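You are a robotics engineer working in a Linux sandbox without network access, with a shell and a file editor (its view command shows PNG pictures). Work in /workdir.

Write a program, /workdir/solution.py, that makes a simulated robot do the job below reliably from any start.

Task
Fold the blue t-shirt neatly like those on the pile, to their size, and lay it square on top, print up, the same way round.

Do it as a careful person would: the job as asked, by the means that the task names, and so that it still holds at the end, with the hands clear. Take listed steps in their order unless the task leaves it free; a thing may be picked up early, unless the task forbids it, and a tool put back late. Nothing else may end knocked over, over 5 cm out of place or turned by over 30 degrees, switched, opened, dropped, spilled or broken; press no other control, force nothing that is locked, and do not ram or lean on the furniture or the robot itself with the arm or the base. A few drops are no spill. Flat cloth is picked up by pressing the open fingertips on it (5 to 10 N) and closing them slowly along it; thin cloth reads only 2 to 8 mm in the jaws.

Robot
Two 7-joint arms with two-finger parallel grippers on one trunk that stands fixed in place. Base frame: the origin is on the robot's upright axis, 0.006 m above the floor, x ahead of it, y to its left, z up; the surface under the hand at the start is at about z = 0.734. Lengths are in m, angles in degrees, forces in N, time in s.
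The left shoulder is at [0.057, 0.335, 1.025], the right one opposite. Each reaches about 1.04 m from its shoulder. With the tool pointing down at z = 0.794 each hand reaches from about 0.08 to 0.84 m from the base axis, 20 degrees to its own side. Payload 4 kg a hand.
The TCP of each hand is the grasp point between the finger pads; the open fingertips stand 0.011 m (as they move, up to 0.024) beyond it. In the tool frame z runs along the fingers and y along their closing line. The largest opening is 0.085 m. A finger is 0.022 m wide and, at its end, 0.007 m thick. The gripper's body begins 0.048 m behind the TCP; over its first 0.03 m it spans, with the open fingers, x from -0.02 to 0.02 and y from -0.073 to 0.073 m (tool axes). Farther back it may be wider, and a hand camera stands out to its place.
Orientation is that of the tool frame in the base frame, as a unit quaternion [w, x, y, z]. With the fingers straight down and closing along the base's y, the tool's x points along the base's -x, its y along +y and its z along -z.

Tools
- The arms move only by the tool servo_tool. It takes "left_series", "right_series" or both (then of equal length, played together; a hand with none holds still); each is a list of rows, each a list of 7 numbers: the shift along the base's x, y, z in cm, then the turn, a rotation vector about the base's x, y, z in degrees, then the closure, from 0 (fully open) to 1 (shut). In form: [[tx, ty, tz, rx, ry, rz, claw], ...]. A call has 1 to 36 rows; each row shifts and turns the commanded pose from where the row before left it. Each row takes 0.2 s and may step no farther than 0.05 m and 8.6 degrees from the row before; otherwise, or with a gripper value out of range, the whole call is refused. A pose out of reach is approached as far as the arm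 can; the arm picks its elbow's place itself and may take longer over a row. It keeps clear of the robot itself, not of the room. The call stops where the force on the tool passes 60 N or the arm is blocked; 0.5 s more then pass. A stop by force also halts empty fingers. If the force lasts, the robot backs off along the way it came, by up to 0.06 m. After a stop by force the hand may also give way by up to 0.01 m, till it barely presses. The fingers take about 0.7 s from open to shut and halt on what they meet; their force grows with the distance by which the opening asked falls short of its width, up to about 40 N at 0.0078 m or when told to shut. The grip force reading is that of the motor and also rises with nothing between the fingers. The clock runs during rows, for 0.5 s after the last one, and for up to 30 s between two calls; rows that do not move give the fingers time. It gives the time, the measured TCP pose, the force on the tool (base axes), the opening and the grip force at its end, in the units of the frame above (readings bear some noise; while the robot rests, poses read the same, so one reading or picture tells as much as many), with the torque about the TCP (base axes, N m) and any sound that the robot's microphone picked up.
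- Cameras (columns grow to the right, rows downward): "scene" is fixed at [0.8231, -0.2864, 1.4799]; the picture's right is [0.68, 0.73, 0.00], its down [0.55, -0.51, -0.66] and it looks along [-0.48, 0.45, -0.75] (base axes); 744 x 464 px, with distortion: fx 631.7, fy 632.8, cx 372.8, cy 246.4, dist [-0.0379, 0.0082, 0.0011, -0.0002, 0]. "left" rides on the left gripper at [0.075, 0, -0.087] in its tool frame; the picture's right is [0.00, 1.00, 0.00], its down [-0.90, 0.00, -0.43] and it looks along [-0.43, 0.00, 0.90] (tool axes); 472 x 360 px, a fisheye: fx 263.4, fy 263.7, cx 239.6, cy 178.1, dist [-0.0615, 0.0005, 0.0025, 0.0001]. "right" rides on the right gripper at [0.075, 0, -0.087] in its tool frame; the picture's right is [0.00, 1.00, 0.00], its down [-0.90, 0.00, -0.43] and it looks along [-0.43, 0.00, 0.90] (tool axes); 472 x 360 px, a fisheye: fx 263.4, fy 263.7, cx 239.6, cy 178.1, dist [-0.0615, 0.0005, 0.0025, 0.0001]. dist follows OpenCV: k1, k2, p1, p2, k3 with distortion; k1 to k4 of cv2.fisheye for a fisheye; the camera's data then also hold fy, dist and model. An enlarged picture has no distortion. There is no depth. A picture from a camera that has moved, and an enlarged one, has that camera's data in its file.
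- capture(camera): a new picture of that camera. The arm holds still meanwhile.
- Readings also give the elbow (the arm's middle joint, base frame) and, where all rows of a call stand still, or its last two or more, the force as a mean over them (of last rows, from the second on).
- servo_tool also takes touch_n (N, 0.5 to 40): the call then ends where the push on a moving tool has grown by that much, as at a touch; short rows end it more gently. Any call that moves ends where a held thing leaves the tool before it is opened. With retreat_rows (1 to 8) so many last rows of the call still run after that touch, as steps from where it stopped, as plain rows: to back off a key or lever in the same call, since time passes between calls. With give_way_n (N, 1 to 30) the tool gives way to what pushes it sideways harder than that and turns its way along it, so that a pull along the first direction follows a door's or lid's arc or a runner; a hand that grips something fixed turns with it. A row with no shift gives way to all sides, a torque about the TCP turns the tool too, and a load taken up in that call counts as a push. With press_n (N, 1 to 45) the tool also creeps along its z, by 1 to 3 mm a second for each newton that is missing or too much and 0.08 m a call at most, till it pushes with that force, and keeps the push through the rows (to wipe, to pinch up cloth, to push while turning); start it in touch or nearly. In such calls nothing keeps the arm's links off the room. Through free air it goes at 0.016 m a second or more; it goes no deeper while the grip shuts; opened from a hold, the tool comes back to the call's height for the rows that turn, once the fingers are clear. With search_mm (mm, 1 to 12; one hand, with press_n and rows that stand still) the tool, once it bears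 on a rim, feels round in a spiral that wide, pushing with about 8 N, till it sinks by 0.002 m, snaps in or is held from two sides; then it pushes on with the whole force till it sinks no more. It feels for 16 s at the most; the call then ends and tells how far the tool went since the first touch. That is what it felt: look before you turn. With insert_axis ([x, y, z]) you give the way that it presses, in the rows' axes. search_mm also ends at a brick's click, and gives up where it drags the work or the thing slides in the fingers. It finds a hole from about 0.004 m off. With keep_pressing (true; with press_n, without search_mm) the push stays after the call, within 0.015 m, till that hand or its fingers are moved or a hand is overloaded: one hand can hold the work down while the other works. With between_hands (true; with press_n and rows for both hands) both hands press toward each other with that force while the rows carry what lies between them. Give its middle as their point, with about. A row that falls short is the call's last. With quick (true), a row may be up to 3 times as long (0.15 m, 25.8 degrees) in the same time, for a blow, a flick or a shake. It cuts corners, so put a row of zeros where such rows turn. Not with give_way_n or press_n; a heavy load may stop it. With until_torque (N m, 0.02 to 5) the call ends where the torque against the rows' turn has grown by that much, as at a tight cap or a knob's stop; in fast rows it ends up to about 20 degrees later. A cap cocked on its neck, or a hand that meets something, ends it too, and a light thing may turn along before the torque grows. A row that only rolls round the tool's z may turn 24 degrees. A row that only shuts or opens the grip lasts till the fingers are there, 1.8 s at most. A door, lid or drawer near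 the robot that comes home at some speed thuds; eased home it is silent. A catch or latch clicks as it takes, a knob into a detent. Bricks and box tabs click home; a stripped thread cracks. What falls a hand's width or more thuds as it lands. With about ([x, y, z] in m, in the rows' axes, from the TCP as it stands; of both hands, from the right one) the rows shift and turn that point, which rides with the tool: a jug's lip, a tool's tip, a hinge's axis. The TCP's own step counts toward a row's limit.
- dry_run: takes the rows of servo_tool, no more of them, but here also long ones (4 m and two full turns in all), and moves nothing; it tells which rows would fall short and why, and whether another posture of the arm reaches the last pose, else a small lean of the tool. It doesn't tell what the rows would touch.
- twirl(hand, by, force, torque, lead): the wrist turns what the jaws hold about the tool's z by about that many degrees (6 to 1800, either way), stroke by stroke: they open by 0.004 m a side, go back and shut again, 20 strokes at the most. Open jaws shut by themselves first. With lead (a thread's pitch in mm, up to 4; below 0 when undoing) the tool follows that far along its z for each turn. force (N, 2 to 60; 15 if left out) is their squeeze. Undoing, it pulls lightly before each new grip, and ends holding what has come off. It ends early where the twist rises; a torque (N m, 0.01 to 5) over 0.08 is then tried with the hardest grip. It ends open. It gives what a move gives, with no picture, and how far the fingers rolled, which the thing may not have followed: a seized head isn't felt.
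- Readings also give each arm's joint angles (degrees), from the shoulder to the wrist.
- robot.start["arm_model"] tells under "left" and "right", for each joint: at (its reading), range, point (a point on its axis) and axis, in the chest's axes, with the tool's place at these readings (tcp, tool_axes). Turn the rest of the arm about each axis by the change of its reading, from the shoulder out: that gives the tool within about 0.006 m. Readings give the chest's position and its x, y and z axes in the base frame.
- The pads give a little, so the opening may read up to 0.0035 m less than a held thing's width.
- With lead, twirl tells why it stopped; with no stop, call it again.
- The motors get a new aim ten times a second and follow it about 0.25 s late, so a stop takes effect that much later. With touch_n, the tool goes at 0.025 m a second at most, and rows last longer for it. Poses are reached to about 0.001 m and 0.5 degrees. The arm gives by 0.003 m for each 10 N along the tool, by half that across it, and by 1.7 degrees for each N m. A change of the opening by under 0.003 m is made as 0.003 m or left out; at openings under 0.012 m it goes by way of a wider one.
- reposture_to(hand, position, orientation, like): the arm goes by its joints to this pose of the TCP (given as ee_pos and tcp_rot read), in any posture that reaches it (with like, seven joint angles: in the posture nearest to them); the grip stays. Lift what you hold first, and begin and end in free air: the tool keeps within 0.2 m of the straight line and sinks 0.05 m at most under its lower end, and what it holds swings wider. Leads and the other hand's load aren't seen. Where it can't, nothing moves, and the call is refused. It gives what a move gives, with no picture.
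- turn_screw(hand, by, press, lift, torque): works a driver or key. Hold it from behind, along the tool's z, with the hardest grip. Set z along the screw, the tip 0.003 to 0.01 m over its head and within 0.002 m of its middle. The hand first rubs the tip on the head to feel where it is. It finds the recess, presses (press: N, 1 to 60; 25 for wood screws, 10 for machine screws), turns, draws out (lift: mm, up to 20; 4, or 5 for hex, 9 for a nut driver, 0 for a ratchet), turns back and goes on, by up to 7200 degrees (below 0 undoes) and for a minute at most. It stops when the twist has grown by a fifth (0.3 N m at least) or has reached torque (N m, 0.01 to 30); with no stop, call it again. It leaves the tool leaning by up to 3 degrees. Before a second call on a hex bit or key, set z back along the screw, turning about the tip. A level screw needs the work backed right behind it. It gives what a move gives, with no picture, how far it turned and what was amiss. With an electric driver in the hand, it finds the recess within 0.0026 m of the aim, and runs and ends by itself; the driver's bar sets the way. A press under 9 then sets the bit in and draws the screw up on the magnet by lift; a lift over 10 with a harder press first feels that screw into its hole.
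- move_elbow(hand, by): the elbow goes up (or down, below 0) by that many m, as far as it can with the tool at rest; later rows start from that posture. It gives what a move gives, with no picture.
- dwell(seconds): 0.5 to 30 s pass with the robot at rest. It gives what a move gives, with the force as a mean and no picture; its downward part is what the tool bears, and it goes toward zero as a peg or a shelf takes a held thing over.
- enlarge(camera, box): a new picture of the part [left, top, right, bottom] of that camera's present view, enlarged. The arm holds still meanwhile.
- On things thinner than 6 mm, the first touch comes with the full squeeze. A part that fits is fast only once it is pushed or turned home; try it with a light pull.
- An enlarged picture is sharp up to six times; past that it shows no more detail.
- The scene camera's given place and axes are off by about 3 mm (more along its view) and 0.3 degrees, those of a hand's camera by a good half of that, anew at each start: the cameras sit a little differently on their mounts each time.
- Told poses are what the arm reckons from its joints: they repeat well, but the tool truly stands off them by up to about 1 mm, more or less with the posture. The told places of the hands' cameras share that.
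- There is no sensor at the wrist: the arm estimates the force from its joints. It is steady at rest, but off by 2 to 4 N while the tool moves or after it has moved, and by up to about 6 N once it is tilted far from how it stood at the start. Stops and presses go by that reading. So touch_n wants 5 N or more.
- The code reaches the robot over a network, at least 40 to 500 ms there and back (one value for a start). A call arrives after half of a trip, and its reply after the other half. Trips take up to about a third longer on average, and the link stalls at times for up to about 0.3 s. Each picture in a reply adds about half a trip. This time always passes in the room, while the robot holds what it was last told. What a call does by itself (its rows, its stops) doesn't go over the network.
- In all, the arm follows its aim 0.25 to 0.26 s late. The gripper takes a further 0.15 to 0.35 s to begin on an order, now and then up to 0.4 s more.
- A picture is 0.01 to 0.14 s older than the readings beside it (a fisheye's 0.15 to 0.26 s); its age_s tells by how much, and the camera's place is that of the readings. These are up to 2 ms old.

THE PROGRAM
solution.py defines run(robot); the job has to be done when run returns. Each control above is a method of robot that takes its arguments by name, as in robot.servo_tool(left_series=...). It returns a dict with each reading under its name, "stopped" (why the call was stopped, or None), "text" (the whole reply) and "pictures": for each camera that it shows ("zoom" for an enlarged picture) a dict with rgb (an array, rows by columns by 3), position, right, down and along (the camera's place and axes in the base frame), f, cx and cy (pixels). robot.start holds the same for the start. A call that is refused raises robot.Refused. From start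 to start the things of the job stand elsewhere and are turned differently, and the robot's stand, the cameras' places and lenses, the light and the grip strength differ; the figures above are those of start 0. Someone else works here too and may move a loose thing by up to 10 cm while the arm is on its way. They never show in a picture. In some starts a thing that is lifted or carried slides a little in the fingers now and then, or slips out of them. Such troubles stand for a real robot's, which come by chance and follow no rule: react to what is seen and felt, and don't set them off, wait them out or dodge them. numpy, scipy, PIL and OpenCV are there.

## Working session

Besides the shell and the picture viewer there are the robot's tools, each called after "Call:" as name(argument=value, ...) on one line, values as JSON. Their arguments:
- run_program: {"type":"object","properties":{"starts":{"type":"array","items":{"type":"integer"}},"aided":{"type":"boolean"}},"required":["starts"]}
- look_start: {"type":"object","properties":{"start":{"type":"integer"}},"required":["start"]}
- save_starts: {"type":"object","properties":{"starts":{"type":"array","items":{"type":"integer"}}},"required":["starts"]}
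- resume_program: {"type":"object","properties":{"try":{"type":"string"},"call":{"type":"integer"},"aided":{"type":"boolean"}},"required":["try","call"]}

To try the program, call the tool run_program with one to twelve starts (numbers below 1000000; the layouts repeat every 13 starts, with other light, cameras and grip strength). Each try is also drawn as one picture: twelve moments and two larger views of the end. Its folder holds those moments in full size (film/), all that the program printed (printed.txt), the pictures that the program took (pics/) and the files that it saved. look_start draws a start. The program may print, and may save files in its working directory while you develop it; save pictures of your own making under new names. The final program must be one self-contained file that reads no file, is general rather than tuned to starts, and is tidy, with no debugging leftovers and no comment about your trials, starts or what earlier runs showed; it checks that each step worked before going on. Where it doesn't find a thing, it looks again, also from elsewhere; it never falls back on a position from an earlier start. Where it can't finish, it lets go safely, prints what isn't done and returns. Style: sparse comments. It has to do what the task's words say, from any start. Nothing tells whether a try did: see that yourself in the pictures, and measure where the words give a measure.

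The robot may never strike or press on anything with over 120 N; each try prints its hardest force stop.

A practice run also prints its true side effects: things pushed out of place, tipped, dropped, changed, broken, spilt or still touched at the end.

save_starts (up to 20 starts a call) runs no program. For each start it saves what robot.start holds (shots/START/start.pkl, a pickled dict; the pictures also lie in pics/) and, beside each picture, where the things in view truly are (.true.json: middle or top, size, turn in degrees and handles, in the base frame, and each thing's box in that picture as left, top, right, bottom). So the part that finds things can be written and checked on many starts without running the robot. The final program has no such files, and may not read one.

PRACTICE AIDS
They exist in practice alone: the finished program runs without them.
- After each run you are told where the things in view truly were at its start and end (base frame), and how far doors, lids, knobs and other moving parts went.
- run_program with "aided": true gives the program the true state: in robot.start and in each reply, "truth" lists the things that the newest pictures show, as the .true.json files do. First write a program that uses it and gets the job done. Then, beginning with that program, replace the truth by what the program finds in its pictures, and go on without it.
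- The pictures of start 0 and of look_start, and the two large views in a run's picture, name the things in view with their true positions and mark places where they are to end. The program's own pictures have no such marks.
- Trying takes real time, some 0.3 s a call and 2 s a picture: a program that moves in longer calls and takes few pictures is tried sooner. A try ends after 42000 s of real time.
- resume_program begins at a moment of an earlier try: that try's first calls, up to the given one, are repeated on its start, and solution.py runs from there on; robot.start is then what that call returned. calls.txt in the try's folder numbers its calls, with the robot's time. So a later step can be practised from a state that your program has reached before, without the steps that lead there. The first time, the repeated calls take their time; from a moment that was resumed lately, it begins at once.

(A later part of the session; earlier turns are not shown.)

```bash
cd /workdir && cat src/b_move.py
```

```text
# ---------------------------------------------------------------- moving
# A pose is [x, y, z, yaw, lean towards x, lean towards y, closure].

HALF = 0.5
JAW = 0.0425
THIN = 0.0007
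CLEAR = 0.14
MAST = 0.27                           # the wrists keep this far from the robot's axis
UP = np.array([0, 0, 1.0])
HAND_BALLS = np.array([[0, 0, 0.005, 0.022], [0, 0.045, -0.06, 0.026], [0, -0.045, -0.06, 0.026],
                       [0, 0, -0.115, 0.048], [0.07, 0, -0.105, 0.036], [0, 0, -0.2, 0.048]])
RADII = np.r_[HAND_BALLS[:, 3], 0.064, 0.074, 0.08, 0.08, 0.07, 0.06]

Step = collections.namedtuple("Step", "point yaw lean outside grab")


def tool_axes(yaw, lean):
    way, angle = unit(lean), np.radians(dist(lean, 0))[..., None]
    ahead = np.moveaxis(towards(yaw), 0, -1)
    axes = []
    for level in (-ahead, left_of(ahead)):
        part = (level * way).sum(-1, keepdims=True)
        axes.append(np.concatenate([level + part * (np.cos(angle) - 1) * way, part * np.sin(angle)], -1))
    return np.stack(axes + [np.concatenate([way * np.sin(angle), -np.cos(angle)], -1)], -2)


def orientation(pose):
    return Rotation.from_matrix(tool_axes(pose[3], pose[4:6]).T)


def servo_rows(poses):
    return [[*(100 * (b[:3] - a[:3])).tolist(),
             *(orientation(b) * orientation(a).inv()).as_rotvec(degrees=True).tolist(),
             float(np.clip(b[6], 0, 1))] for a, b in zip(poses[:-1], poses[1:])]


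def fingertip(closure):
    """How far the fingertips stand beyond the TCP."""
    return np.interp(closure, [0, 0.2, 0.3, 0.5, 0.6, 0.8, 1],
                     [0.011, 0.016, 0.0183, 0.0218, 0.0228, 0.0242, 0.0245])


class Arm:
    def __init__(self, model, chest):
        self.at, self.range = np.radians(model["at"]), np.radians(model["range"])
        self.points, self.axes = np.array(model["point"]) + chest, unit(np.array(model["axis"]))
        self.tcp = np.array(model["tcp"]) + chest
        self.tool = Rotation.from_matrix(np.array(model["tool_axes"]).T).as_matrix()
        self.shoulder, elbow, wrist = self.points[[1, 3, 5]]
        self.upper, self.fore, self.hand = dist([self.shoulder, elbow, wrist], [elbow, wrist, self.tcp])

    def forward(self, joints):
        turn, shift, points, axes = np.eye(3), np.zeros(3), [], []
        steps = Rotation.from_rotvec(self.axes * (joints - self.at)[:, None]).as_matrix()
        for step, point, axis in zip(steps, self.points, self.axes):
            points.append(turn @ point + shift)
            axes.append(turn @ axis)
            turn, shift = turn @ step, shift + turn @ (point - step @ point)
        return turn @ self.tcp + shift, turn @ self.tool, np.array(points), np.array(axes)

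    def joints(self, pose):
        """Joint angles for a pose, with the elbow straight up."""
        goal = orientation(pose).as_matrix()
        azimuth = heading(pose[:3] - self.hand * goal[:, 2] - self.shoulder)
        q = np.radians([azimuth * self.axes[0, 2], 30, 0, 80, 0, 60, 0])
        for _ in range(60):
            tcp, tool, points, axes = self.forward(q)
            error = np.r_[pose[:3] - tcp, 0.3 * Rotation.from_matrix(goal @ tool.T).as_rotvec()]
            jacobian = np.vstack([np.cross(axes, tcp - points).T, 0.3 * axes.T])
            jacobian[:, 2] = 0
            step = jacobian.T @ np.linalg.solve(jacobian @ jacobian.T + 1e-4 * np.eye(6), error)
            q = np.clip(q + step / max(1, np.abs(step).max() / 0.3), *self.range.T)
        return np.degrees(q)

    def shape(self, tcp, axes):
        """Centres of balls round the arm with its elbow up, and how much it strains there."""
        along = axes[..., 2, :]
        wrist = tcp - self.hand * along
        reach, out = dist(wrist, self.shoulder)[..., None], unit(wrist - self.shoulder)
        foot = (self.upper ** 2 - self.fore ** 2 + reach ** 2) / (2 * reach)
        up = unit(UP - out * out[..., 2:])
        elbow = self.shoulder + foot * out + np.sqrt(over(self.upper ** 2, foot ** 2)) * up
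        bend = np.degrees(np.arccos(np.clip((unit(wrist - elbow) * along).sum(-1, keepdims=True), -1, 1)))
        ahead = ((elbow - self.shoulder)[..., :2] * unit(out[..., :2])).sum(-1, keepdims=True)
        strain = np.concatenate([200 * over(reach, self.upper + self.fore - 0.03), 200 * over(0.3, reach),
                                 over(bend, 100) / 3, over(22, bend) / 8, 30 * over(0.13, ahead),
                                 150 * over(MAST, dist(wrist[..., None, :2], 0))], -1)
        links = [a + t * (b - a) for a, b in ((wrist, elbow), (elbow, self.shoulder)) for t in (0, 0.33, 0.66)]
        return np.concatenate([tcp[..., None, :] + HAND_BALLS[:, :3] @ axes, np.stack(links, -2)], -2), strain

    def easy_yaw(self, xy):
        return 180 + heading((xy[..., :2] - self.shoulder[:2]).T)

    def easy_lean(self, tcp, least=0):
        """The smallest outward lean that reaches a place."""
        yaw = self.easy_yaw(tcp)
        leans = np.outer(np.arange(least, 60), -towards(yaw))
        wrists = tcp - self.hand * tool_axes(yaw, leans)[:, 2]
        return leans[over(dist(wrists, self.shoulder), self.upper + self.fore - 0.025).argmin()]


class Track:
    """The way of one pinch, as x, y and height of the fingertips; it takes hold at the first point.

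    across: heading of the closing line, kept to within about `spare` degrees;
    turn and tilt: the change of yaw and the wanted lean at each point;
    play: by about how many degrees the fingers may twist the held edge;
    edge: one finger pins the cloth at the first point while the other sweeps in against `across`;
    dip: slope of the closing line that lets the sweeping finger reach the lowest layer;
    away: the shift with which the opened fingers leave the last point;
    rank: 1 or 2 where two hands are too close to pinch at once, so that the first leans aside for the second."""

    def __init__(self, points, across, spare=60, turn=0, tilt=0, play=50, edge=False, dip=0, away=(0, 0, 0.03), rank=0):
        self.across, self.spare, self.play, self.edge, self.dip = across, spare, play, edge, dip
        self.grab = max(rank, 1)
        lead = np.outer([[CLEAR, 0], [0.1, 0, 0.005], [0.24, 0.24, 0]][rank], UP)
        self.points = np.vstack([points[0] + lead, points[1:], points[-1] + away, points[-1] + away + CLEAR * UP])
        self.turn = np.pad(np.broadcast_to(turn, len(points)), (len(lead) - 1, 2), "edge")
        self.tilt = np.pad(np.broadcast_to(tilt, (len(points), 2)), ((len(lead) - 1, 2), (0, 0)), "edge")

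    def sweeper(self, yaw):
        return np.sign(left_of(towards(yaw)) @ towards(self.across)) * self.edge

    def steps(self, yaws, leans):
        outside = left_of(towards(yaws[self.grab])) * self.sweeper(yaws[self.grab])
        return [Step(*step, outside * (i <= self.grab), i == self.grab)
                for i, step in enumerate(zip(self.points, yaws, leans))]


class Rig:
    """The two arms, addressed by fingertip place and height over the table."""

    def __init__(self, robot):
        self.robot, self.state = robot, robot.start
        chest = np.array(robot.start["chest position"])
        self.arms = {h: Arm(robot.start["arm_model"][h], chest) for h in HANDS}
        self.aim = {h: np.array([0, 0, 0, 180, 0, 0, 0.0]) for h in HANDS}
        self.z = 0.735                # nominal until the table has been touched
        self.table = None
        for hand in HANDS:
            self.aim[hand] = self.measured(hand)

    def measured(self, hand):
        w, x, y, z = self.state[hand + "_tcp_rot"]
        rotation = Rotation.from_quat([x, y, z, w])
        along = rotation.apply([0, 0, 1])
        lean = unit(along[:2]) * np.degrees(np.arccos(np.clip(-along[2], -1, 1)))
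        pose = np.r_[self.state[hand + "_ee_pos"], self.aim[hand][3], lean, self.aim[hand][6]]
        pose[3] -= (orientation(pose).inv() * rotation).as_rotvec(degrees=True)[2]
        return pose

    def pose(self, point, yaw, lean=(0, 0), closure=1.0):
        """Shut fingertips over the point, the hand's lowest part at its height."""
        axes, tip = tool_axes(yaw, np.array(lean, float)), fingertip(closure)
        parts = np.array([[0, 0.011, JAW * (1 - closure) + 0.007, tip], [0, 0.02, 0.073, -0.048],
                          [0.03, 0.07, 0.04, -0.08]])
        drop = (parts @ [-axes[0, 2], abs(axes[0, 2]), abs(axes[1, 2]), -axes[2, 2]]).max()
        drop += (-fingertip(1) * axes[2, 2] - drop) * np.interp(point[2], [0.06, 0.16], [0, 1])
        return np.r_[point[:2] - fingertip(1) * axes[2, :2], self.z + point[2] + drop, yaw, lean, closure]

    def shifted(self, hand, by=(0, 0, 0), closure=None):
        pose = self.aim[hand] + np.r_[by, 0, 0, 0, 0]
        pose[6] = pose[6] if closure is None else closure
        return pose

    def postures(self, tracks, yaws):
        """Yaws and leans that keep the arms within reach, over the table and clear of each other."""
        def unpack(x):
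            for hand, part in zip(tracks, np.split(x.reshape(*x.shape[:-1], -1, 3), len(tracks), -2)):
                yield hand, part[..., 0], part[..., 1:]

        def residuals(x):
            parts, balls = [], []
            for (hand, yaw, lean), first in zip(unpack(x), yaws):
                track, arm, axes = tracks[hand], self.arms[hand], tool_axes(yaw, lean)
                centres, strain = arm.shape(track.points + [0, 0, self.z] - fingertip(1) * axes[..., 2, :], axes)
                most = 45 + 150 * track.points[:, 2]
                grab = track.grab
                slope = axes[:, grab, 1, 2] + track.sweeper(first) * np.sin(np.radians(track.dip))
                held = np.degrees((axes[..., :2] * towards(first + track.turn).T[:, None]).sum(-1))
                parts += [(yaw[:, grab] - first) / track.spare, 100 * slope, 8 * track.dip * axes[:, grab, 0, 2],
                          (held - held[:, [grab]]) / track.play,
                          (lean - track.tilt) / 30, np.diff(lean - track.tilt, axis=1) / 15,
                          strain, over(dist(lean, 0), most) / 3, over(np.abs(yaw - arm.easy_yaw(track.points)), 135) / 5]
                parts.append(150 * over(self.table.right - 0.035 + RADII, self.table.local(centres[..., :2])[..., 1]))
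                balls.append(centres)
            if len(balls) == 2:
                gaps = dist(balls[0][..., None, :], balls[1][..., None, :, :]) - RADII - RADII[:, None]
                parts.append(250 * over(0.022, gaps.min(-1)))
            return np.hstack([p.reshape(len(x), -1) for p in parts])

        guess = [np.outer(yaw + track.turn, [1, 0, 0]) for yaw, track in zip(yaws, tracks.values())]
        cost, best = minimise(residuals, np.ravel(guess), 0.05)
        return cost, {h: tracks[h].steps(yaw, lean) for h, yaw, lean in unpack(best)}

    def plan(self, tracks, hands=None):
        """Cost and steps by hand, for the best sharing of one or two tracks."""
        options = []
        for order in [hands] if hands else itertools.permutations(HANDS, len(tracks)):
            choices = []
            for hand, track in zip(order, tracks):
                easy = np.mean(self.arms[hand].easy_yaw(track.points) - track.turn)
                offs = wrap(track.across + np.array([90, 270]) - easy)
                choices.append([(easy + off, abs(off) / 100) for off in offs if abs(off) < 140])
            crossed = sum(-SIDE[h] * t.points[:, 1] for h, t in zip(order, tracks)).max() * (len(tracks) - 1)
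            for choice in itertools.product(*choices):
                yaws, twists = zip(*choice)
                cost, steps = self.postures(dict(zip(order, tracks)), yaws)
                options.append((cost + sum(twists) + 3000 * over(crossed, 0.06), steps))
        return min(options, key=lambda option: option[0])

    def move(self, ways, speed=0.24, **options):
        """Pass through waypoints, each a dict of poses by hand. Tells why it stopped, if it did."""
        hands = [h for h in HANDS if any(h in way for way in ways)]
        if speed > 0.25:
            options["quick"] = True
        turn = 14 if speed > 0.25 else 8.3
        track = [np.array([self.aim[h] for h in hands])]
        for way in ways:
            start = track[-1]
            change = np.array([way.get(h, pose) for h, pose in zip(hands, start)]) - start
            need = max(dist(change[:, :3], 0).max() / (0.2 * speed), dist(change[:, 3:6], 0).max() / turn)
            count = max(1, int(np.ceil(need)))
            while any(dist(row[3:6], 0) > turn + 0.2 for s, c in zip(start, change)
                      for row in servo_rows([s + c * i / count for i in range(count + 1)])):
                count += 1
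            track += [start + change * (i + 1) / count for i in range(count)]
        track = np.array(track)
        for first in range(0, len(track) - 1, 36):
            part = track[first:first + 37]
            series = {h + "_series": servo_rows(part[:, i]) for i, h in enumerate(hands)}
            self.state = self.robot.servo_tool(**series, **options)
            trouble = self.state["stopped"] or next((k for k in self.state if "out of reach" in k), None)
            for i, hand in enumerate(hands):
                self.aim[hand] = part[-1, i]
                free = self.aim[hand][2] > self.z + 0.1
                off = dist(self.aim[hand][:3], self.state[hand + "_ee_pos"]) > 0.003
                if trouble or "press_n" in options or (free and off):
                    self.aim[hand] = self.measured(hand)
            if trouble:
                return trouble
        return None

    def go(self, ways, speed=0.24, **options):
        trouble = self.move(ways, speed, **options)
        if trouble:
            raise Failure(trouble)

    def room(self, poses):
        """The least room between the arms, and the way from the right one to the left one there."""
        left, right = (self.arms[h].shape(poses[h][:3], tool_axes(poses[h][3], poses[h][4:6]))[0] for h in HANDS)
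        gaps = dist(left[:, None], right) - RADII - RADII[:, None]
        i, j = np.unravel_index(gaps.argmin(), gaps.shape)
        return gaps[i, j], unit(left[i] - right[j])

    def travel(self, poses):
        """Through free air, bowing apart where the arms would meet."""
        ways = []
        for share in np.linspace(0, 1, 7)[1:]:
            ways.append({h: aim + share * (poses.get(h, aim) - aim) for h, aim in self.aim.items()})
            for _ in range(8 if share < 1 else 0):
                room, apart = self.room(ways[-1])
                for hand, pose in ways[-1].items():
                    pose[:2] += SIDE[hand] * apart[:2] * over(0.04, room) / 2
        self.go(ways, 0.4)

    def reposture(self, hand, pose, share=1.0):
        """Go to the pose with the elbow up, or that share of the way up."""
        x, y, z, w = orientation(pose).as_quat().tolist()
        like = share * self.arms[hand].joints(pose) + (1 - share) * np.array(self.state[hand + "_joint angles"])
        try:
            self.state = self.robot.reposture_to(hand=hand, position=pose[:3].tolist(), orientation=[w, x, y, z],
                                                 like=like.tolist())
        except self.robot.Refused:
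            return False
        self.aim[hand][:6] = pose[:6]
        if self.state["stopped"]:
            self.aim[hand] = self.measured(hand)
            raise Failure(self.state["stopped"])
        return True

    def raise_elbow(self, hand):
        joints, pose = wrap(np.array(self.state[hand + "_joint angles"])), self.aim[hand].copy()
        if (abs(joints[2]) > 30 or joints[5] < -20) and not self.reposture(hand, pose):
            for share in (0.33, 0.5, 1):
                self.reposture(hand, pose, share)

    def view(self, hand, height=0.005):
        return View(self.robot.capture(camera=hand)["pictures"][hand], self.z + height)

    def look(self, hand, xy, height, distance=0.3):
        """A view from straight above a place."""
        yaw = self.arms[hand].easy_yaw(xy)
        tcp = np.r_[xy + 0.055 * towards(yaw), self.z + height + distance]
        self.travel({hand: np.r_[tcp, yaw, self.arms[hand].easy_lean(tcp, 14), 0]})
        self.robot.dwell(seconds=0.5)
        return self.view(hand, height)

    def feel(self, hand, xy, above):
        """Touches a top that lies lower than `above`, and tells its z."""
        def at(height):
            return {hand: self.pose(np.r_[xy, height], yaw, lean, HALF)}

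        yaw, lean = self.arms[hand].easy_yaw(xy), self.arms[hand].easy_lean(np.r_[xy, self.z + above + 0.12])
        self.go([at(above + 0.1), at(above)])
        if not self.move([at(-0.04)], 0.012, touch_n=6):
            raise Failure("no top was felt")
        self.go([{hand: self.aim[hand]}] * 8, press_n=6)
        z = self.z + self.state[hand + "_ee_pos"][2] - at(0)[hand][2]
        self.go([{hand: self.shifted(hand, [0, 0, 0.12])}])
        return z

    def holds(self, hand, least=THIN):
        return self.aim[hand][6] > 0.95 and least < self.state[hand + "_gripper_width"] < 0.03

    def check(self, hands):
        if not all(self.holds(h) for h in hands):
            raise Failure("the cloth is not in the fingers")

    def way(self, steps, index, closure=1.0, rise=0.0, deeper=0.0):
        poses = {}
        for hand in steps:
            point, yaw, lean, outside, _ = steps[hand][index]
            poses[hand] = self.pose(point + np.r_[outside * (JAW * (1 - closure) - deeper), rise], yaw, lean, closure)
        return poses

    def close_on(self, steps, closure, deeper, force):
        self.go([self.way(steps, 1, closure, rise, deeper) for rise in (0.04, 0.009, 0.002)])
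        self.go([{h: self.aim[h] for h in steps}] * 4, press_n=force, insert_axis=[0, 0, -1])
        level = self.way(steps, 1, closure)
        offsets = {h: min(self.aim[h][2] - level[h][2], 0.007) for h in steps}
        ways = []
        for i, shut in enumerate(np.r_[np.linspace(closure, 1, 5), 1]):
            ways.append(self.way(steps, 1, shut, 0, deeper))
            for hand, pose in ways[-1].items():
                pose[:3] += np.r_[0.0006 * (-1) ** i * towards(pose[3]), offsets[hand] - 0.001]
        self.go(ways)
        if any(self.state[h + "_gripper_width"] > 0.009 for h in steps):
            self.go([{h: self.shifted(h, 0.002 * UP) for h in steps}] * 3)
        print("pinch", deeper, *[f"{h[0]} off {1000 * offsets[h]:.1f} lean {np.degrees(np.arcsin(tool_axes(*steps[h][1][1:3])[0, 2])):.0f} w {1000 * self.state[h + '_gripper_width']:.1f} g {self.state[h + '_grasp_force']:.0f}" for h in steps])  # dev

    def seize(self, steps, closure, thick):
        """A hand that has caught too little cloth tries again, farther in."""
        self.close_on(steps, closure, 0, 8 if thick else 6)
        for deeper in (0.004, 0.009):
            lacking = {h: steps[h] for h in steps if not self.holds(h, 0.004 if thick else 0.0015)}
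            if lacking:
                self.go([self.way(lacking, 1, 0.7, rise) for rise in (0.002, 0.003, 0.004, 0.005, 0.04)])
                self.close_on(lacking, over(closure, deeper / (2 * JAW)), deeper, 9)
        self.check(steps)

    def pinch(self, steps, closure=HALF, thick=False):
        self.travel(self.way(steps, 0, closure))
        for hand in steps:
            self.raise_elbow(hand)
        first = {h: s for h, s in steps.items() if s[1].grab}
        second = {h: s[1:] for h, s in steps.items() if h not in first}
        if second:
            self.go([self.way(second, 0, closure)])
        self.seize(first, closure, thick)
        if second:
            self.go([self.way(first, 1, rise=0.005), self.way(first, 2)])
            self.seize(second, closure, thick)

    def follow(self, steps, first=2, last=-2, speed=0.24):
        """A waypoint that is just out of reach is passed over."""
        ways = [self.way(steps, i) for i in range(len(next(iter(steps.values()))))[first:last]]
        while trouble := self.move(ways, speed):
            gaps = [max(dist(way[h][:3], self.aim[h][:3]) for h in way) for way in ways]
            if self.state["stopped"] or min(gaps) > 0.06:
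                raise Failure(trouble)
            ways = ways[np.argmin(gaps) + 1:]
        self.check(steps)

    def shake(self, steps, index, times=3):
        if len(steps) == 1:
            self.raise_elbow(*steps)
        if self.move([self.way(steps, index, rise=rise) for rise in (-0.09, 0) * times], 0.6):
            self.go([self.way(steps, index)])
        self.check(steps)

    def release(self, steps, closure=0.65):
        self.go([self.way(steps, -3, closure, 0.0005 * i) for i in range(1, 5)] + [self.way(steps, -2, closure)], 0.12)
        self.part(self.way(steps, -1, min(closure, 0.65)))

    def part(self, poses):
        """Go to the poses, spread a little apart."""
        middle = np.mean([pose[:2] for pose in poses.values()], 0)
        self.move([{h: np.r_[pose[:2] + 0.03 * unit(pose[:2] - middle), pose[2:]] for h, pose in poses.items()}])
```

```bash
cd /workdir && sed -n 1,420p src/c_job.py
```

```text
# ---------------------------------------------------------------- the job

EASY, AWKWARD = 80, 1000              # costs of a plan
SPREAD = np.array([[0.14, 0.2], [0.215, -0.118]])   # where hem corner and sleeve of the far side go on the bench
V = dict(long=0.01, land=0.016, wipe=0.008, rise=0.002)  # dev


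def require(condition, complaint):
    if not condition:
        raise Failure(complaint)


def fold_track(start, end, land, tilt, fetched=None, skew=0, **grip):
    """An edge carried over in an arc, after being dragged to its start if it is fetched from elsewhere."""
    out, t = unit(start - end), np.linspace(0, np.pi, 7)
    share = (1 - np.cos(t)) / 2 * 0.6 + 0.4 * t / np.pi
    points = np.c_[start + share[:, None] * (end - start), 0.4 * dist(start, end) * np.sin(t) + land * share]
    if fetched is not None:
        points = np.vstack([np.r_[fetched, 0], np.r_[fetched, 0.008], np.r_[start, 0.012], points[1:]])
        share = np.r_[0, 0, share]
    return Track(points, heading(out) + skew, turn=-2 * skew * share, tilt=np.outer(tilt * share, out), edge=True,
                 away=np.r_[-0.035 * towards(heading(out) - skew), 0.002], **grip)


class Job:
    def __init__(self, robot):
        self.rig = Rig(robot)
        self.rest = {h: np.array([0.38, 0.2 * SIDE[h], 1.27, 180, 25, 0, 0]) for h in HANDS}
        self.table = self.pile = self.bench = None
        self.top = 0.04               # nominal until the pile has been touched
        self.home = None              # where the pile belongs, if it had to be moved
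        self.over_pile = False
        self.downhill = np.zeros(2)   # points to the part of the shirt that last hung lowest

    def park(self):
        self.rig.travel(self.rest)
        for hand in HANDS:
            self.rig.raise_elbow(hand)

    def step_aside(self, hand):
        y = 0.55 if hand == "left" else -0.35
        self.rig.travel({hand: np.array([0.55, y, 1.25, 180, 25, -10 * SIDE[hand], 0])})

    # ------------------------------------------------------------ finding things

    def overview(self, lean):
        rig = self.rig
        for hand in sorted(HANDS, key=lambda h: SIDE[h] * rig.aim[h][1]):
            self.rest[hand][4] = lean
            if not rig.reposture(hand, self.rest[hand]):
                rig.travel({hand: self.rest[hand]})
        rig.robot.dwell(seconds=0.5)
        return [rig.view("right"), rig.view("left")]

    def spot_pile(self, views):
        for view in itertools.chain(views, map(self.rig.view, ["scene"])):
            found = view.garments(self.table.mask)
            piles = [p for p in map(Parcel, found) if area(p.motif) > 0.003 and p.fullness > 0.7]
            if piles:
                return max(piles, key=lambda p: area(p.motif))
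        return None

    def survey(self):
        """Finds the table and the pile, and feels how high they are."""
        rig, views = self.rig, []
        for lean in (25, 42):
            views = self.overview(lean) + views
            self.table = rig.table = Table(views)
            self.pile = self.spot_pile(views)
            if self.pile and views[0].seen[grow(self.pile.mask, 0.06)].all():
                break
        require(self.pile, "the pile was not found")
        cloth = np.any([patch for view in views for patch in view.garments(self.table.mask)] + [self.pile.mask], 0)
        free = places(grow(self.table.mask, -0.07) & ~grow(cloth, 0.13))
        rig.z = rig.feel("left", free[np.argmin(dist(free, [0.5, 0.2]))], 0.04)
        self.locate_pile()
        self.top = rig.feel("right", self.pile.origin, 0.08) - rig.z

    def choose_bench(self):
        low = self.table.local(self.pile.rim)[:, 1].max()
        v = min(max(self.table.local([0.6, 0])[1], low + 0.28), self.table.left - 0.32)
        edge = self.table.world([0, v])[0]
        u = max(np.clip(0.265, 0.52 - edge, 0.78 - edge), 0.24)
        self.bench = Frame(self.table.world([u, v]), self.table.angle)
        require(dist(self.bench.world(SPREAD[1]), self.rig.arms["right"].shoulder[:2]) < 1.03, "the table is out of reach")
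        self.rest["left"][:2] = 0.49, max(self.bench.origin[1], 0.08)
        self.rest["left"][4] = 37 + heading([0.63, self.bench.origin[0] - 0.78])
        self.rest["right"][:2] = 0.5, min(self.rest["left"][1] - 0.33, -0.12)
        self.park()

    def parcel_at(self, hand, xy, height, roughly=None):
        """A folded shirt seen from above; if it isn't where expected, it is sought from higher up."""
        self.step_aside(OTHER[hand])
        for distance in (0.3, 0.45, 0.3):
            found = self.rig.look(hand, xy, height, distance).garments(grow(self.table.mask, 0.02))
            if found:
                parcel = Parcel(min(found, key=lambda g: dist(places(g).mean(0), xy)), roughly)
                if dist(parcel.origin, xy) < 0.06:
                    return parcel
                xy = parcel.origin
        raise Failure("no folded shirt is in view")

    def locate_pile(self, shift=0):
        pile = self.parcel_at("right", self.pile.world([0, shift]), self.top - 0.012)
        print("pile", np.r_[self.top, pile.origin, pile.angle, pile.length, pile.width, pile.fullness])  # dev
        if pile.motif.any() and pile.fullness > 0.85:
            self.pile = pile
        return self.pile is pile

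    def find(self, height=0.005):
        """The shirt's patch, from the first camera that shows all of it."""
        parts = []
        for camera in ("left", "right", "scene"):
            view = self.rig.view(camera, height)
            eye = np.array(view.pic["position"])
            hidden = fill(eye[:2] + (self.pile.rim - eye[:2]) * (eye[2] - view.z) / (eye[2] - self.rig.z - self.top))
            for patch in view.garments(grow(self.table.mask, 0.04) & ~grow(self.pile.mask | hidden, 0.015))[:1]:
                if area(grow(patch, 0.004) & ~view.seen) < 0.0002:
                    return patch
                parts.append(patch)
        require(parts, "the shirt was not found")
        return max(parts, key=area)

    def pinchable(self, points):
        return (grow(self.table.mask, 0.006) & ~grow(self.pile.mask, 0.028))[cells(points)]

    # ------------------------------------------------------------ spreading

    def plan_trail(self, hand, point, out, centre):
        """Up from a point over the shirt's centre, then down along the bench."""
        path = np.array([[0, 0.18, 0.58], [-0.05, 0.23, 0.5], [-0.06, 0.1, 0.36], [-0.05, -0.08, 0.17],
                         [-0.035, -0.18, 0.04], [-0.03, -0.21, 0.008]])
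        points = np.vstack([point, np.r_[(point[:2] + centre) / 2, point[2] + 0.15], np.r_[centre, point[2] + 0.42],
                            np.c_[self.bench.world(path[:, :2]), path[:, 2]]])
        turn = wrap(self.bench.angle - 90 - heading(out)) * np.clip(np.arange(len(points)) / 2 - 0.5, 0, 1)
        self.step_aside(OTHER[hand])
        cost, steps = self.rig.plan([Track(points, heading(out) + 90, turn=turn)], [hand])
        print("trail", hand, round(cost))  # dev
        return steps

    def trail(self, steps, first=2):
        self.rig.follow(steps, first, 5, 0.35)
        self.over_pile, self.downhill = False, self.bench.y
        self.rig.shake(steps, 4)
        self.rig.follow(steps, 5, speed=0.35)
        self.rig.release(steps)
        self.park()

    def draw_out(self, shirt):
        """Hang the shirt from a sleeve or else a sharp tip that hung low, and trail it along the bench."""
        rim = shirt.rim
        merit = sharpness(rim, 4) + shirt.sharpness + 600 * dist(rim, shirt.centre) + 1000 * rim @ self.downhill
        merit += 5000 * self.pinchable(rim)
        for side in shirt.clear_sides():
            merit += 1000 * (dist(rim, shirt.corners(side)[1][0]) < 0.01)
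        out = normals(rim, 8)[merit.argmax()]
        xy = rim[merit.argmax()] - 0.016 * out
        hand = "left" if dist(xy, self.rig.arms["left"].shoulder[:2]) < 0.9 or xy[1] > 0 else "right"
        steps = self.plan_trail(hand, np.r_[xy, 0], out, shirt.centre)
        self.rig.pinch(steps)
        self.trail(steps)

    def path_over_edge(self, goal, drop, low):
        """Rows of distance, height and slope of the cloth: down past the table's edge and in over it."""
        edge = -self.table.local(goal)[0]
        out = max(edge - 0.07, 0.2 - goal[0])
        return np.array([[edge + 0.12, drop + 0.11, 90], [out, drop + 0.05, 90], [out, low, 90],
                         [edge + 0.1, 0.75 * low, 50], [-0.06, 0.04, 10], [0, 0.008, 0]])

    def spread(self, grips, facing, ends, path, spare, edge):
        """Hang the shirt from two points and lay these on `ends`. Tells whether the arms could do that."""
        rig, frame = self.rig, Frame(np.mean(ends, 0), self.bench.angle)
        middle, line, aim = np.mean(grips, 0), grips[0] - grips[1], frame.local(ends)
        swing = wrap(heading(frame.y * aim[0, 1]) - heading(line))
        turn = (swing + wrap(2 * (frame.angle - facing - swing)) / 2) * np.r_[0, 0, 0.3, 0.65, np.ones(len(path))]
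        tracks = []
        for side, grip, (ahead, aside) in zip((1, -1), grips, aim):
            points = [np.r_[grip, 0]]
            for share, height in ((0, 0.1), (0.3, 0.45 * path[0, 1]), (0.65, 0.72 * path[0, 1])):
                centre = middle + share * (frame.world([path[0, 0], 0]) - middle)
                half = (1 - share) * dist(line, 0) / 2 + share * abs(aside)
                points.append(np.r_[centre + side * half * towards(heading(line) + share * swing),
                                    height + share * ahead])
            for x, height, slope in path:
                x, height = np.array([x, height]) + ahead * towards(slope)
                points.append(np.r_[frame.world([x, aside]), height])
            tilt = np.r_[np.zeros(len(points) - 3), 15, 25, 30][:, None] * -frame.x
            tracks.append(Track(points, facing, spare, turn, tilt, edge=edge, away=np.r_[0.03 * frame.x, 0.003]))
        cost, steps = rig.plan(tracks)
        print("spread", round(cost), list(steps), self.pinchable(grips))  # dev
        if cost > AWKWARD or not self.pinchable(grips).all():
            return False
        self.downhill = -frame.x
        rig.pinch(steps)
        rig.follow(steps, 2, 6, 0.3)
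        rig.shake(steps, 5)
        rig.follow(steps, 6)
        rig.release(steps)
        self.park()
        return True

    def spread_by_ends(self, shirt):
        rim, bonus = shirt.rim, 0.0003 * shirt.sharpness
        spans = dist(rim[:, None], rim)
        ends = sorted(np.unravel_index((spans + bonus + bonus[:, None]).argmax(), spans.shape), key=lambda i: -rim[i, 1])
        grips = rim[ends] - 0.016 * normals(rim, 8)[ends]
        goals = self.bench.world([0.09, 0.03] + np.outer([0.5, -0.5], [0, dist(*grips) + 0.015]))
        return spans.max() > 0.38 and self.spread(grips, heading(grips[0] - grips[1]) - 90, goals,
                                                  self.path_over_edge(goals.mean(0), 0.28, 0.12), 40, False)

    def spread_by_side(self, shirt, side):
        """Hang the shirt from one side and lay that side far, with the collar to the right."""
        goals = self.bench.world(SPREAD)
        return shirt.x[1] < 0.25 and self.spread(shirt.world(shirt.grips(side)), heading(side * shirt.y), goals,
                                                 self.path_over_edge(goals.mean(0), 0.42, 0.22), 15, True)

    def flatten(self):
        """Spreads the shirt until it lies flat on its print."""
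        was_open = by_ends = False
        for count in range(16):
            shirt = Shirt(self.find())
            print("shirt", round(shirt.openness, 2), round(shirt.merit(shirt), 2), shirt.print_up, shirt.clear_sides(), round(shirt.angle))  # dev
            if was_open and not shirt.print_up and shirt.merit(shirt) > (0.88 if count < 10 else 0.8):
                return shirt
            sides = shirt.clear_sides()
            by_side = any(self.spread_by_side(shirt, side) for side in sides)
            by_ends = not sides and not by_ends and self.spread_by_ends(shirt)
            was_open = by_side and shirt.openness > 0.8
            if not by_side and not by_ends:
                self.draw_out(shirt)
        raise Failure("the shirt could not be spread flat")

    # ------------------------------------------------------------ folding

    def fold(self, tracks, hands=None, closure=HALF):
        cost, steps = self.rig.plan(tracks, hands)
        print("work", round(cost))  # dev
        require(cost < AWKWARD, "a fold is out of reach")
        self.rig.pinch(steps, closure)
        self.rig.follow(steps, speed=0.15)
        self.rig.release(steps, 0.68)
        self.park()

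    def fold_side(self, shirt, side, crease, lands, berth=None):
        """The crease is given as slope and offset; with a berth, the shirt is first dragged there by its edge."""
        starts = shirt.grips(side)
        beyond = np.array([-0.006, 0.004] if berth else [0.003, -0.006])
        ends = np.c_[starts[:, 0], 2 * np.polyval(crease, starts[:, 0]) - starts[:, 1] - side * beyond]
        self.fold([fold_track(*(berth or shirt).world([start, end]), land, 30, berth and shirt.world(start),
                              spare=15, play=30) for start, end, land in zip(starts, ends, lands)], closure=0.52)

    def berth(self, shirt):
        """Where both hands reach both ends of the shirt: along the table's edge, close to the pile."""
        middle = shirt.world([NECK[0] / 2, 0])
        drag = min(self.table.local(middle)[0] - 0.135, middle[0] - 0.5)
        if drag < 0.03:
            return None
        berth = Frame(middle - drag * self.table.x + NECK[0] / 2 * self.table.y, self.table.angle - 90)
        room = berth.local(self.pile.rim)[:, 0].min() - NECK[0] - 0.05
        return Frame(berth.world([np.clip(min(room, berth.origin[1] - 0.22), 0, 0.45 * drag), 0]), berth.angle)

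    def fold_sides(self, shirt):
        """Folds both sides in, to a strip as wide as the pile."""
        near, width = -int(np.sign(shirt.y[0])), self.pile.width
        before = self.berth(shirt) or shirt  # dev
        print("berth", np.r_[shirt.local(before.origin), before.angle - shirt.angle])  # dev
        self.fold_side(shirt, near, [0, near * width / 2], (0.009, 0.012), self.berth(shirt))
        shirt = Shirt(self.find())
        p = shirt.local(shirt.rim)
        p = p[(abs(p[:, 0] - 0.2) < 0.16) & (near * p[:, 1] > 0)]
        require(len(p) > 50 and near * shirt.y[0] < 0, "the first side is not folded in")
        crease = np.polyfit(*p.T, 1)
        print("crease", np.r_[before.local(shirt.origin), wrap(shirt.angle - before.angle), np.polyval(crease, [0, 0.4]), np.abs(near * p[:, 1] - width / 2).max()])  # dev
        require(np.abs(near * p[:, 1] - width / 2).max() < 0.03, "the first side is not folded straight")
        self.fold_side(shirt, -near, crease - [0, near * width], (0.01, 0.017))
        strip = Parcel(self.find(0.008), shirt.angle)
        print("strip", np.r_[wrap(strip.angle - shirt.angle), strip.length, strip.width, strip.fullness])  # dev
        require(abs(strip.width - width) < 0.02 and abs(strip.length - NECK[0]) < 0.03 and strip.fullness > 0.84,
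                "the sides are not folded to the pile's width")
        return strip

    def fold_in_half(self, strip):
        """Folds the hem up to the shoulders, to the pile's length."""
        p, length = strip.local(strip.rim), self.pile.length + V["long"]
        crease, tracks = strip.length / 2 - length, []
        for rank, side in ((2, 1), (1, -1)):
            hem = np.median(p[(p[:, 0] < 0) & (abs(side * p[:, 1] - 0.05) < 0.025), 0])
            edge = np.median(p[(abs(p[:, 0] - hem - 0.035) < 0.018) & (side * p[:, 1] > 0), 1])
            # Far from its shoulder the right hand must lean, and so takes its corner on the slant.
            reach = dist(strip.world([hem, edge]), self.rig.arms["right"].shoulder[:2])
            far = np.interp(reach, [0.68, 0.76], [0, 1]) * (rank == 1)
            start = np.array([hem + 0.028 - 0.004 * far, edge - side * (0.016 + 0.008 * far)])
            end = start * [-1, 1] + [2 * crease - 0.012, 0]
            tracks.append(fold_track(*strip.world([start, end]), 0.014, 15, skew=30 * far,
                                     spare=5, play=20, dip=7 - 4 * far, rank=rank))
        self.fold(tracks, HANDS)
        parcel = self.parcel_at("left", strip.world([crease + length / 2, 0]), 0.012, strip.angle)
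        print("parcel", strip.local(parcel.origin) - [crease + length / 2, 0], round(wrap(parcel.angle - strip.angle), 1), np.array([parcel.length, parcel.width, parcel.fullness]))  # dev
        require(-0.005 < parcel.length - self.pile.length < 0.03 and abs(parcel.width - self.pile.width) < 0.02
                and parcel.fullness > 0.85, "the shirt is not folded to the pile's size")
        return parcel

    # ------------------------------------------------------------ stacking

    def plan_carry(self, parcel, bite, shift=0):
        """Up, round, down before the pile and on over it, with the pile shifted that far to its left."""
        front, hang, half = parcel.length / 2 - bite, parcel.length - bite, parcel.width / 2 - 0.021
        # The first pinch draws cloth to its side; the goal and the second pinch allow for that.
        goal = Frame(self.pile.world([0.003, shift - 0.008]), self.pile.angle)
        up = [np.r_[parcel.world([front - x * hang, 0]), z * hang]
              for x, z in ((0, 0), (0.05, 0.35), (0.3, 0.8), (0.45, 1.5))]
        down = [np.r_[goal.world([front - x * hang, 0]), self.top + V["land"] + z * hang]
                for x, z in ((1.1, 1.25), (1.1, 0.82), (0.75, 0.68), (0.35, 0.42), (0.08, 0.17), (0, 0))]
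        middle = np.vstack([up, np.linspace(up[-1], down[0], 4)[1:-1], down])
        turn = wrap(goal.angle - parcel.angle + 180) * np.r_[np.zeros(len(up)), 1 / 3, 2 / 3, np.ones(len(down))]
        tilt = np.outer(np.r_[np.zeros(len(middle) - 4), 6, 12, 17, 20], -goal.x)
        aside = np.c_[half * towards(parcel.angle + 90 + turn).T, 0 * turn]
        left, right, wipe = middle - aside, middle + aside, np.r_[(bite + V["wipe"]) * goal.x, V["rise"]]
        right[0, :2] -= 0.005 * parcel.y
        return self.rig.plan([Track(points, parcel.angle, 5, turn, tilt, play=12, edge=True, dip=7, away=wipe, rank=rank)
                              for rank, points in ((1, left), (2, right))], HANDS)

    def slide_pile(self, shift):
        """Pushes the pile to its left with open fingers; back to the right, they lean and touch only its foot."""
        rig, pile, way = self.rig, self.pile, np.sign(shift)
        start, end, clear = pile.world(np.outer([-0.045 * way, shift, shift - 0.04 * way] - way * pile.width / 2, [0, 1]))
        farthest, tilt = (start, 0) if way > 0 else (end, -30 * pile.y)
        cost, steps = rig.plan([Track([np.r_[farthest, 0]] * 2, pile.angle, 1, tilt=tilt)], ["right"])
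        _, yaw, lean, *_ = steps["right"][1]
        print("slide", round(cost), round(shift, 3), round(yaw - pile.angle), lean)  # dev
        require(cost < EASY, "the pile is out of reach")
        ways = [{"right": rig.pose(np.r_[xy, height], yaw, lean, 0)}
                for xy, height in ((start, CLEAR), (start, 0.002), (end, 0.002), (clear, 0.01), (clear, CLEAR))]
        self.step_aside("left")
        rig.travel(ways[0])
        rig.raise_elbow("right")
        rig.go(ways[1:2], 0.12)
        rig.go(ways[2:3], 0.06)
        rig.move(ways[3:4], 0.12)
        rig.go(ways[3:])

    def fetch_pile(self, parcel, bite):
        """Brings a pile that the left hand cannot reach as near as need be."""
        shifts = [0] + [s for s in np.arange(0.08, 0.3, 0.04) if self.table.local(self.pile.world([0, s]))[0] > 0.11]
        shift = min(shifts, key=lambda s: self.plan_carry(parcel, bite, s)[0] + 700 * s + EASY * (s > 0))
        shift = V.get("shift", shift)  # dev
        if shift:
            self.home = self.home or self.pile
            self.slide_pile(shift)
            require(self.locate_pile(shift), "the pile is not clear")

    def lay(self, steps):
        self.rig.follow(steps, 3, 9, 0.18)
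        self.rig.follow(steps, 9, speed=0.15)
        return steps

    def stack(self, parcel):
        """Takes both shoulders with the hem on them and lays the shirt on the pile, turning it over."""
        rig = self.rig
        bite = np.clip(2 * parcel.length - NECK[0] + 0.028, 0.062, 0.078)
        require(self.locate_pile(), "the pile is not clear")
        self.fetch_pile(parcel, bite)
        self.park()
        cost, steps = self.plan_carry(parcel, bite)
        print("stack", round(cost), round(bite, 3))  # dev
        print(*[f" {h} " + " ".join(f"{y:.0f}({l[0]:.0f},{l[1]:.0f})" for _, y, l, *_ in s) + "\n" for h, s in steps.items()], end="")  # dev
        require(cost < AWKWARD, "the pile is out of reach")
        rig.pinch(steps, 1 - (bite + 0.006) / (2 * JAW), thick=True)
        self.over_pile = True
        steps = self.lay(steps)
        rig.release(steps, 0.68)
        self.park()

    def inspect(self):
        pile = self.pile
        laid = self.parcel_at("right", pile.origin, self.top + 0.012, pile.angle)
        overhang = (np.abs(pile.local(laid.rim)) - [pile.length / 2, pile.width / 2]).max()
        fit, angle, shift = pile.compare(laid)
        print("laid", np.r_[overhang, fit, angle, shift])  # dev
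        self.park()
        require(fit > 0.88, "the print does not show smoothly on top")
        require(overhang < 0.021 and abs(angle) < 8 and np.abs(shift).max() < 0.022, "the shirt is not square on the pile")

    def return_pile(self):
        self.slide_pile(self.pile.local(self.home.origin)[1])
        self.pile = self.parcel_at("right", self.home.origin, self.top + 0.012, self.pile.angle)
        print("home", self.home.local(self.pile.origin), round(self.pile.angle - self.home.angle, 1))  # dev
        self.park()
        require(dist(self.pile.origin, self.home.origin) < 0.03, "it did not slide as pushed")

    # ------------------------------------------------------------ starting over

    def put_down(self):
        """Leaves what is held, on the bench unless it lies already, and brings the hands to rest."""
        rig = self.rig
        carrier = next((h for h in HANDS if rig.holds(h) and rig.aim[h][2] > rig.z + 0.15), None)
        rig.move([{h: rig.shifted(h, closure=min(rig.aim[h][6], 0.65)) for h in HANDS if h != carrier}])
        rise = over(rig.z + 0.22, min(rig.aim[h][2] for h in HANDS))
        rig.part({h: rig.shifted(h, rise * (rig.aim[h][2] < rig.z + 0.4) * UP) for h in HANDS})
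        if carrier:
            xy = rig.aim[carrier][:2]
            self.trail(self.plan_trail(carrier, np.r_[xy, 0], -self.bench.y, self.bench.origin), 3)
        self.park()

    def take_back(self):
        """Lifts the shirt off the pile, where it is felt to lie."""
        self.step_aside("left")
        for xy in self.pile.world([[0.06, 0.03], [0.05, -0.04], [-0.04, 0.03]]):
            height = self.rig.feel("right", xy, self.top + 0.07) - self.rig.z
            print("felt", height - self.top)  # dev
            if height > self.top + 0.002:
                steps = self.plan_trail("right", np.r_[xy, height], self.pile.x, xy - 0.05 * self.pile.x)
                self.rig.pinch(steps)
                self.trail(steps)
                break
        self.over_pile = False

    def attempt(self):
        if self.bench is None:
            self.survey()
```

```bash
cd /workdir && sed -n 420,460p src/c_job.py && cat build.sh && cat dev/e9.py && cat dev/e6.py && cat dev/t8.py
```

```text
            self.survey()
        if self.over_pile:
            self.take_back()
        self.locate_pile()
        self.choose_bench()
        self.stack(self.fold_in_half(self.fold_sides(self.flatten())))
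        self.inspect()

    def persist(self, task, times):
        """Tries a task until it succeeds; otherwise tells what went wrong last."""
        rig = self.rig
        for _ in range(times):
            try:
                return task()
            except (Failure, rig.robot.Refused) as trouble:
                reason = str(trouble)
                print("FAILED", reason)  # dev
            try:
                self.put_down()
            except (Failure, rig.robot.Refused):
                rig.move([{h: rig.shifted(h, closure=HALF) for h in HANDS}])
        return reason


def run(robot):
    job = Job(robot)
    if reason := job.persist(job.attempt, 5):
        print(f"Not done: the shirt does not lie neatly folded on the pile ({reason}).")
    if job.home and (reason := job.persist(job.return_pile, 3)):
        print(f"Not done: the pile is not back in its place ({reason}).")
#!/bin/bash
# build.sh [experiment file]: joins src/*.py (and an experiment) into solution.py
cd /workdir; python3 - "$@" <<'PY'
import sys,glob
parts=[open(f).read().strip('\n') for f in sorted(glob.glob('src/[a-z]_*.py'))]
s='\n\n\n'.join(parts)+'\n'; open('dev/sol.py','w').write(s)
if len(sys.argv)>1:
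    s+='\n\n'+open('dev/common.py').read()+open(sys.argv[1]).read()+'''

def run(robot):
    import sys,traceback; sys.path.insert(0,'/workdir/dev')
    from hook import Logged
    robot=Logged(robot); job=robot.job=Job(robot)
    try: experiment(job,robot.num,robot)
    except Exception as e:
        traceback.print_exc(file=sys.stdout); print(repr(e)[:200],file=robot.out)
'''
compile(s,'solution.py','exec'); open('solution.py','w').write(s)
PY
def fake_run(job):
    import solution; solution.require=lambda c,m: None
    job.survey(); job.locate_pile(); job.choose_bench(); B=job.bench
    job.spread_by_ends(Shirt(fill(B.world([[-0.13,0.21],[0,0.15],[0,-0.1],[-0.03,-0.24],[-0.13,-0.1]]))))
    F=Frame(B.world([0.0,0.21]),B.angle-90); shirt=Shirt(fill(F.world(PATTERN)))
    print('side',job.spread_by_side(shirt,shirt.clear_sides()[0])); F=job.berth(shirt) or F
    job.find=lambda height=0:fill(F.world(np.clip(PATTERN,[-1,-0.092],[1,0.092 if height else 1])))
    def parcel_at(hand,xy,height,roughly=None):
        job.step_aside(OTHER[hand]); job.rig.look(hand,xy,height)
        if roughly is None:
            import copy; P=copy.copy(job.pile); P.rim=P.rim+xy-P.origin; P.origin=xy; P.fullness=0.9; P.length=0.224; P.width=0.185; return P
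        return Parcel(fill(Frame(xy,roughly).world(np.array([[1,1],[-1,1],[-1,-1],[1,-1]])*[0.114,0.092])),roughly)
    job.parcel_at=parcel_at
    job.stack(job.fold_in_half(job.fold_sides(shirt))); job.inspect(); job.put_down(); job.top-=0.02; job.take_back(); job.home and job.return_pile()
def experiment(job,n,robot):
    if 'fake' in vars(robot): return fake_run(job)
    V.update(PLAN.get(n,{}))
    print(V)
    rig=job.rig
    def snap(tag,wait=0.5):
        if wait: robot.dwell(seconds=wait)
        for c in ('right','left'): r=robot.capture(camera=c)
        t=[t for t in robot.truth if 'neck' in t]
        import json; print('snap',tag,robot.n-1,json.dumps(t[0] if t else None)); return t and t[0]
    def lay(steps):
        import pickle; pickle.dump({h:[tuple(q) for q in s] for h,s in steps.items()},open('steps.pkl','wb'))
        snap(2)
        rig.follow(steps,3,6,0.18); snap(5); snap(5.1,1)
        rig.follow(steps,6,9,0.18); snap(8); snap(8.1,1)
        rig.follow(steps,9,12,0.15); snap(11)
        rig.follow(steps,12,14,0.15); t=snap(13)
        P=job.pile; C=P.local(np.array(t['corners'])[:,:2]); back=C[np.argsort(C[:,0])[:2]].mean(0)
        a=np.clip(np.degrees(back[1]/0.165),-8,8); dx=np.clip(-0.106-back[0],-0.01,0.01); print('fix',back,a,dx)
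        pivot=np.mean([steps[h][13].point[:2] for h in HANDS],0); F=Frame(pivot+dx*P.x,a)
        rig.go([rig.way(steps,i) for i in (12,11,10,9,8)],0.15)
        steps={h:[q._replace(point=np.r_[F.world(q.point[:2]-pivot),q.point[2]],yaw=q.yaw+a) for q in s] for h,s in steps.items()}
        rig.follow(steps,8,9); snap(28,1.5)
        rig.follow(steps,9,12,0.15); snap(31)
        rig.follow(steps,12,14,0.15); snap(33)
        return steps
    job.lay=lay
    r=job.persist(job.attempt,1)
    if r: print('FAILED',r,file=robot.out)
    if job.home: print('home',job.persist(job.return_pile,2),file=robot.out)
    job.step_aside('left'); job.rig.look('right',job.pile.origin+[-0.1,0.06],job.top+0.02); job.rig.view('scene')
PLAN={}
def fake_run(job):
    import solution; solution.require=lambda c,m: None
    job.survey(); job.locate_pile(); job.choose_bench(); B=job.bench
    job.spread_by_ends(Shirt(fill(B.world([[-0.13,0.21],[0,0.15],[0,-0.1],[-0.03,-0.24],[-0.13,-0.1]]))))
    F=Frame(B.world([0.0,0.21]),B.angle-90); shirt=Shirt(fill(F.world(PATTERN)))
    print('side',job.spread_by_side(shirt,shirt.clear_sides()[0])); F=job.berth(shirt) or F
    job.find=lambda height=0:fill(F.world(np.clip(PATTERN,[-1,-0.092],[1,0.092 if height else 1])))
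    def parcel_at(hand,xy,height,roughly=None):
        job.step_aside(OTHER[hand]); job.rig.look(hand,xy,height)
        if roughly is None:
            import copy; P=copy.copy(job.pile); P.rim=P.rim+xy-P.origin; P.origin=xy; P.fullness=0.9; P.length=0.224; P.width=0.185; return P
        return Parcel(fill(Frame(xy,roughly).world(np.array([[1,1],[-1,1],[-1,-1],[1,-1]])*[0.114,0.092])),roughly)
    job.parcel_at=parcel_at
    job.stack(job.fold_in_half(job.fold_sides(shirt))); job.inspect(); job.put_down(); job.top-=0.02; job.take_back(); job.home and job.return_pile()
def experiment(job,n,robot):
    if 'fake' in vars(robot): return fake_run(job)
    V.update(PLAN.get(n,{}))
    print(V)
    r=job.persist(job.attempt,1)
    if r: print('FAILED',r,file=robot.out)
    if job.home: print('home',job.persist(job.return_pile,2),file=robot.out)
    job.step_aside('left'); job.rig.look('right',job.pile.origin+[-0.1,0.06],job.top+0.02); job.rig.view('scene')
PLAN={}
# true corners of each inspected lay in the pile's frame
import sys,glob,json,re; sys.path.insert(0,'/workdir/dev')
import numpy as np
from sol import *
np.set_printoptions(precision=3,suppress=True,linewidth=200)
mm=lambda a:str((1000*np.array(a)).round().astype(int).tolist()).replace(' ','')
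for d in sorted(glob.glob('runs/%s_*'%sys.argv[1])):
    js=[(f,json.load(open(f))) for f in sorted(glob.glob(d+'/caps/*.json'))]; T=None
    L=re.findall(r'^laid (.*)',open(d+'/log.txt').read(),re.M)
    for f,j in js:
        tr=json.loads(j['truth']) or []
        T=next((t for t in tr if 'yaw' in t),T)
        if 'inspect' in j['who'] or (j['who']=='view' and not L):
            t=[t for t in tr if 'neck' in t][0]
            F=Frame(T['centre'][:2],T['yaw']+90); C=F.local(np.array(t['corners'])[:,:2]); C=C[np.argsort(heading(C.T))]
            print(d[-3:],f[-14:-11],'mid',mm(F.local(t['centre'][:2])),'N',mm(F.local(t['neck'][:2])),'H',mm(F.local(np.array(t['own_corners'])[:2,:2])),'corners',mm(C),'h',mm(t['top_z']-T['foot_top_z'][1]),t['lies_open'],L[0] if L else '')
            if L: L=L[1:]+['']
print(t)
```

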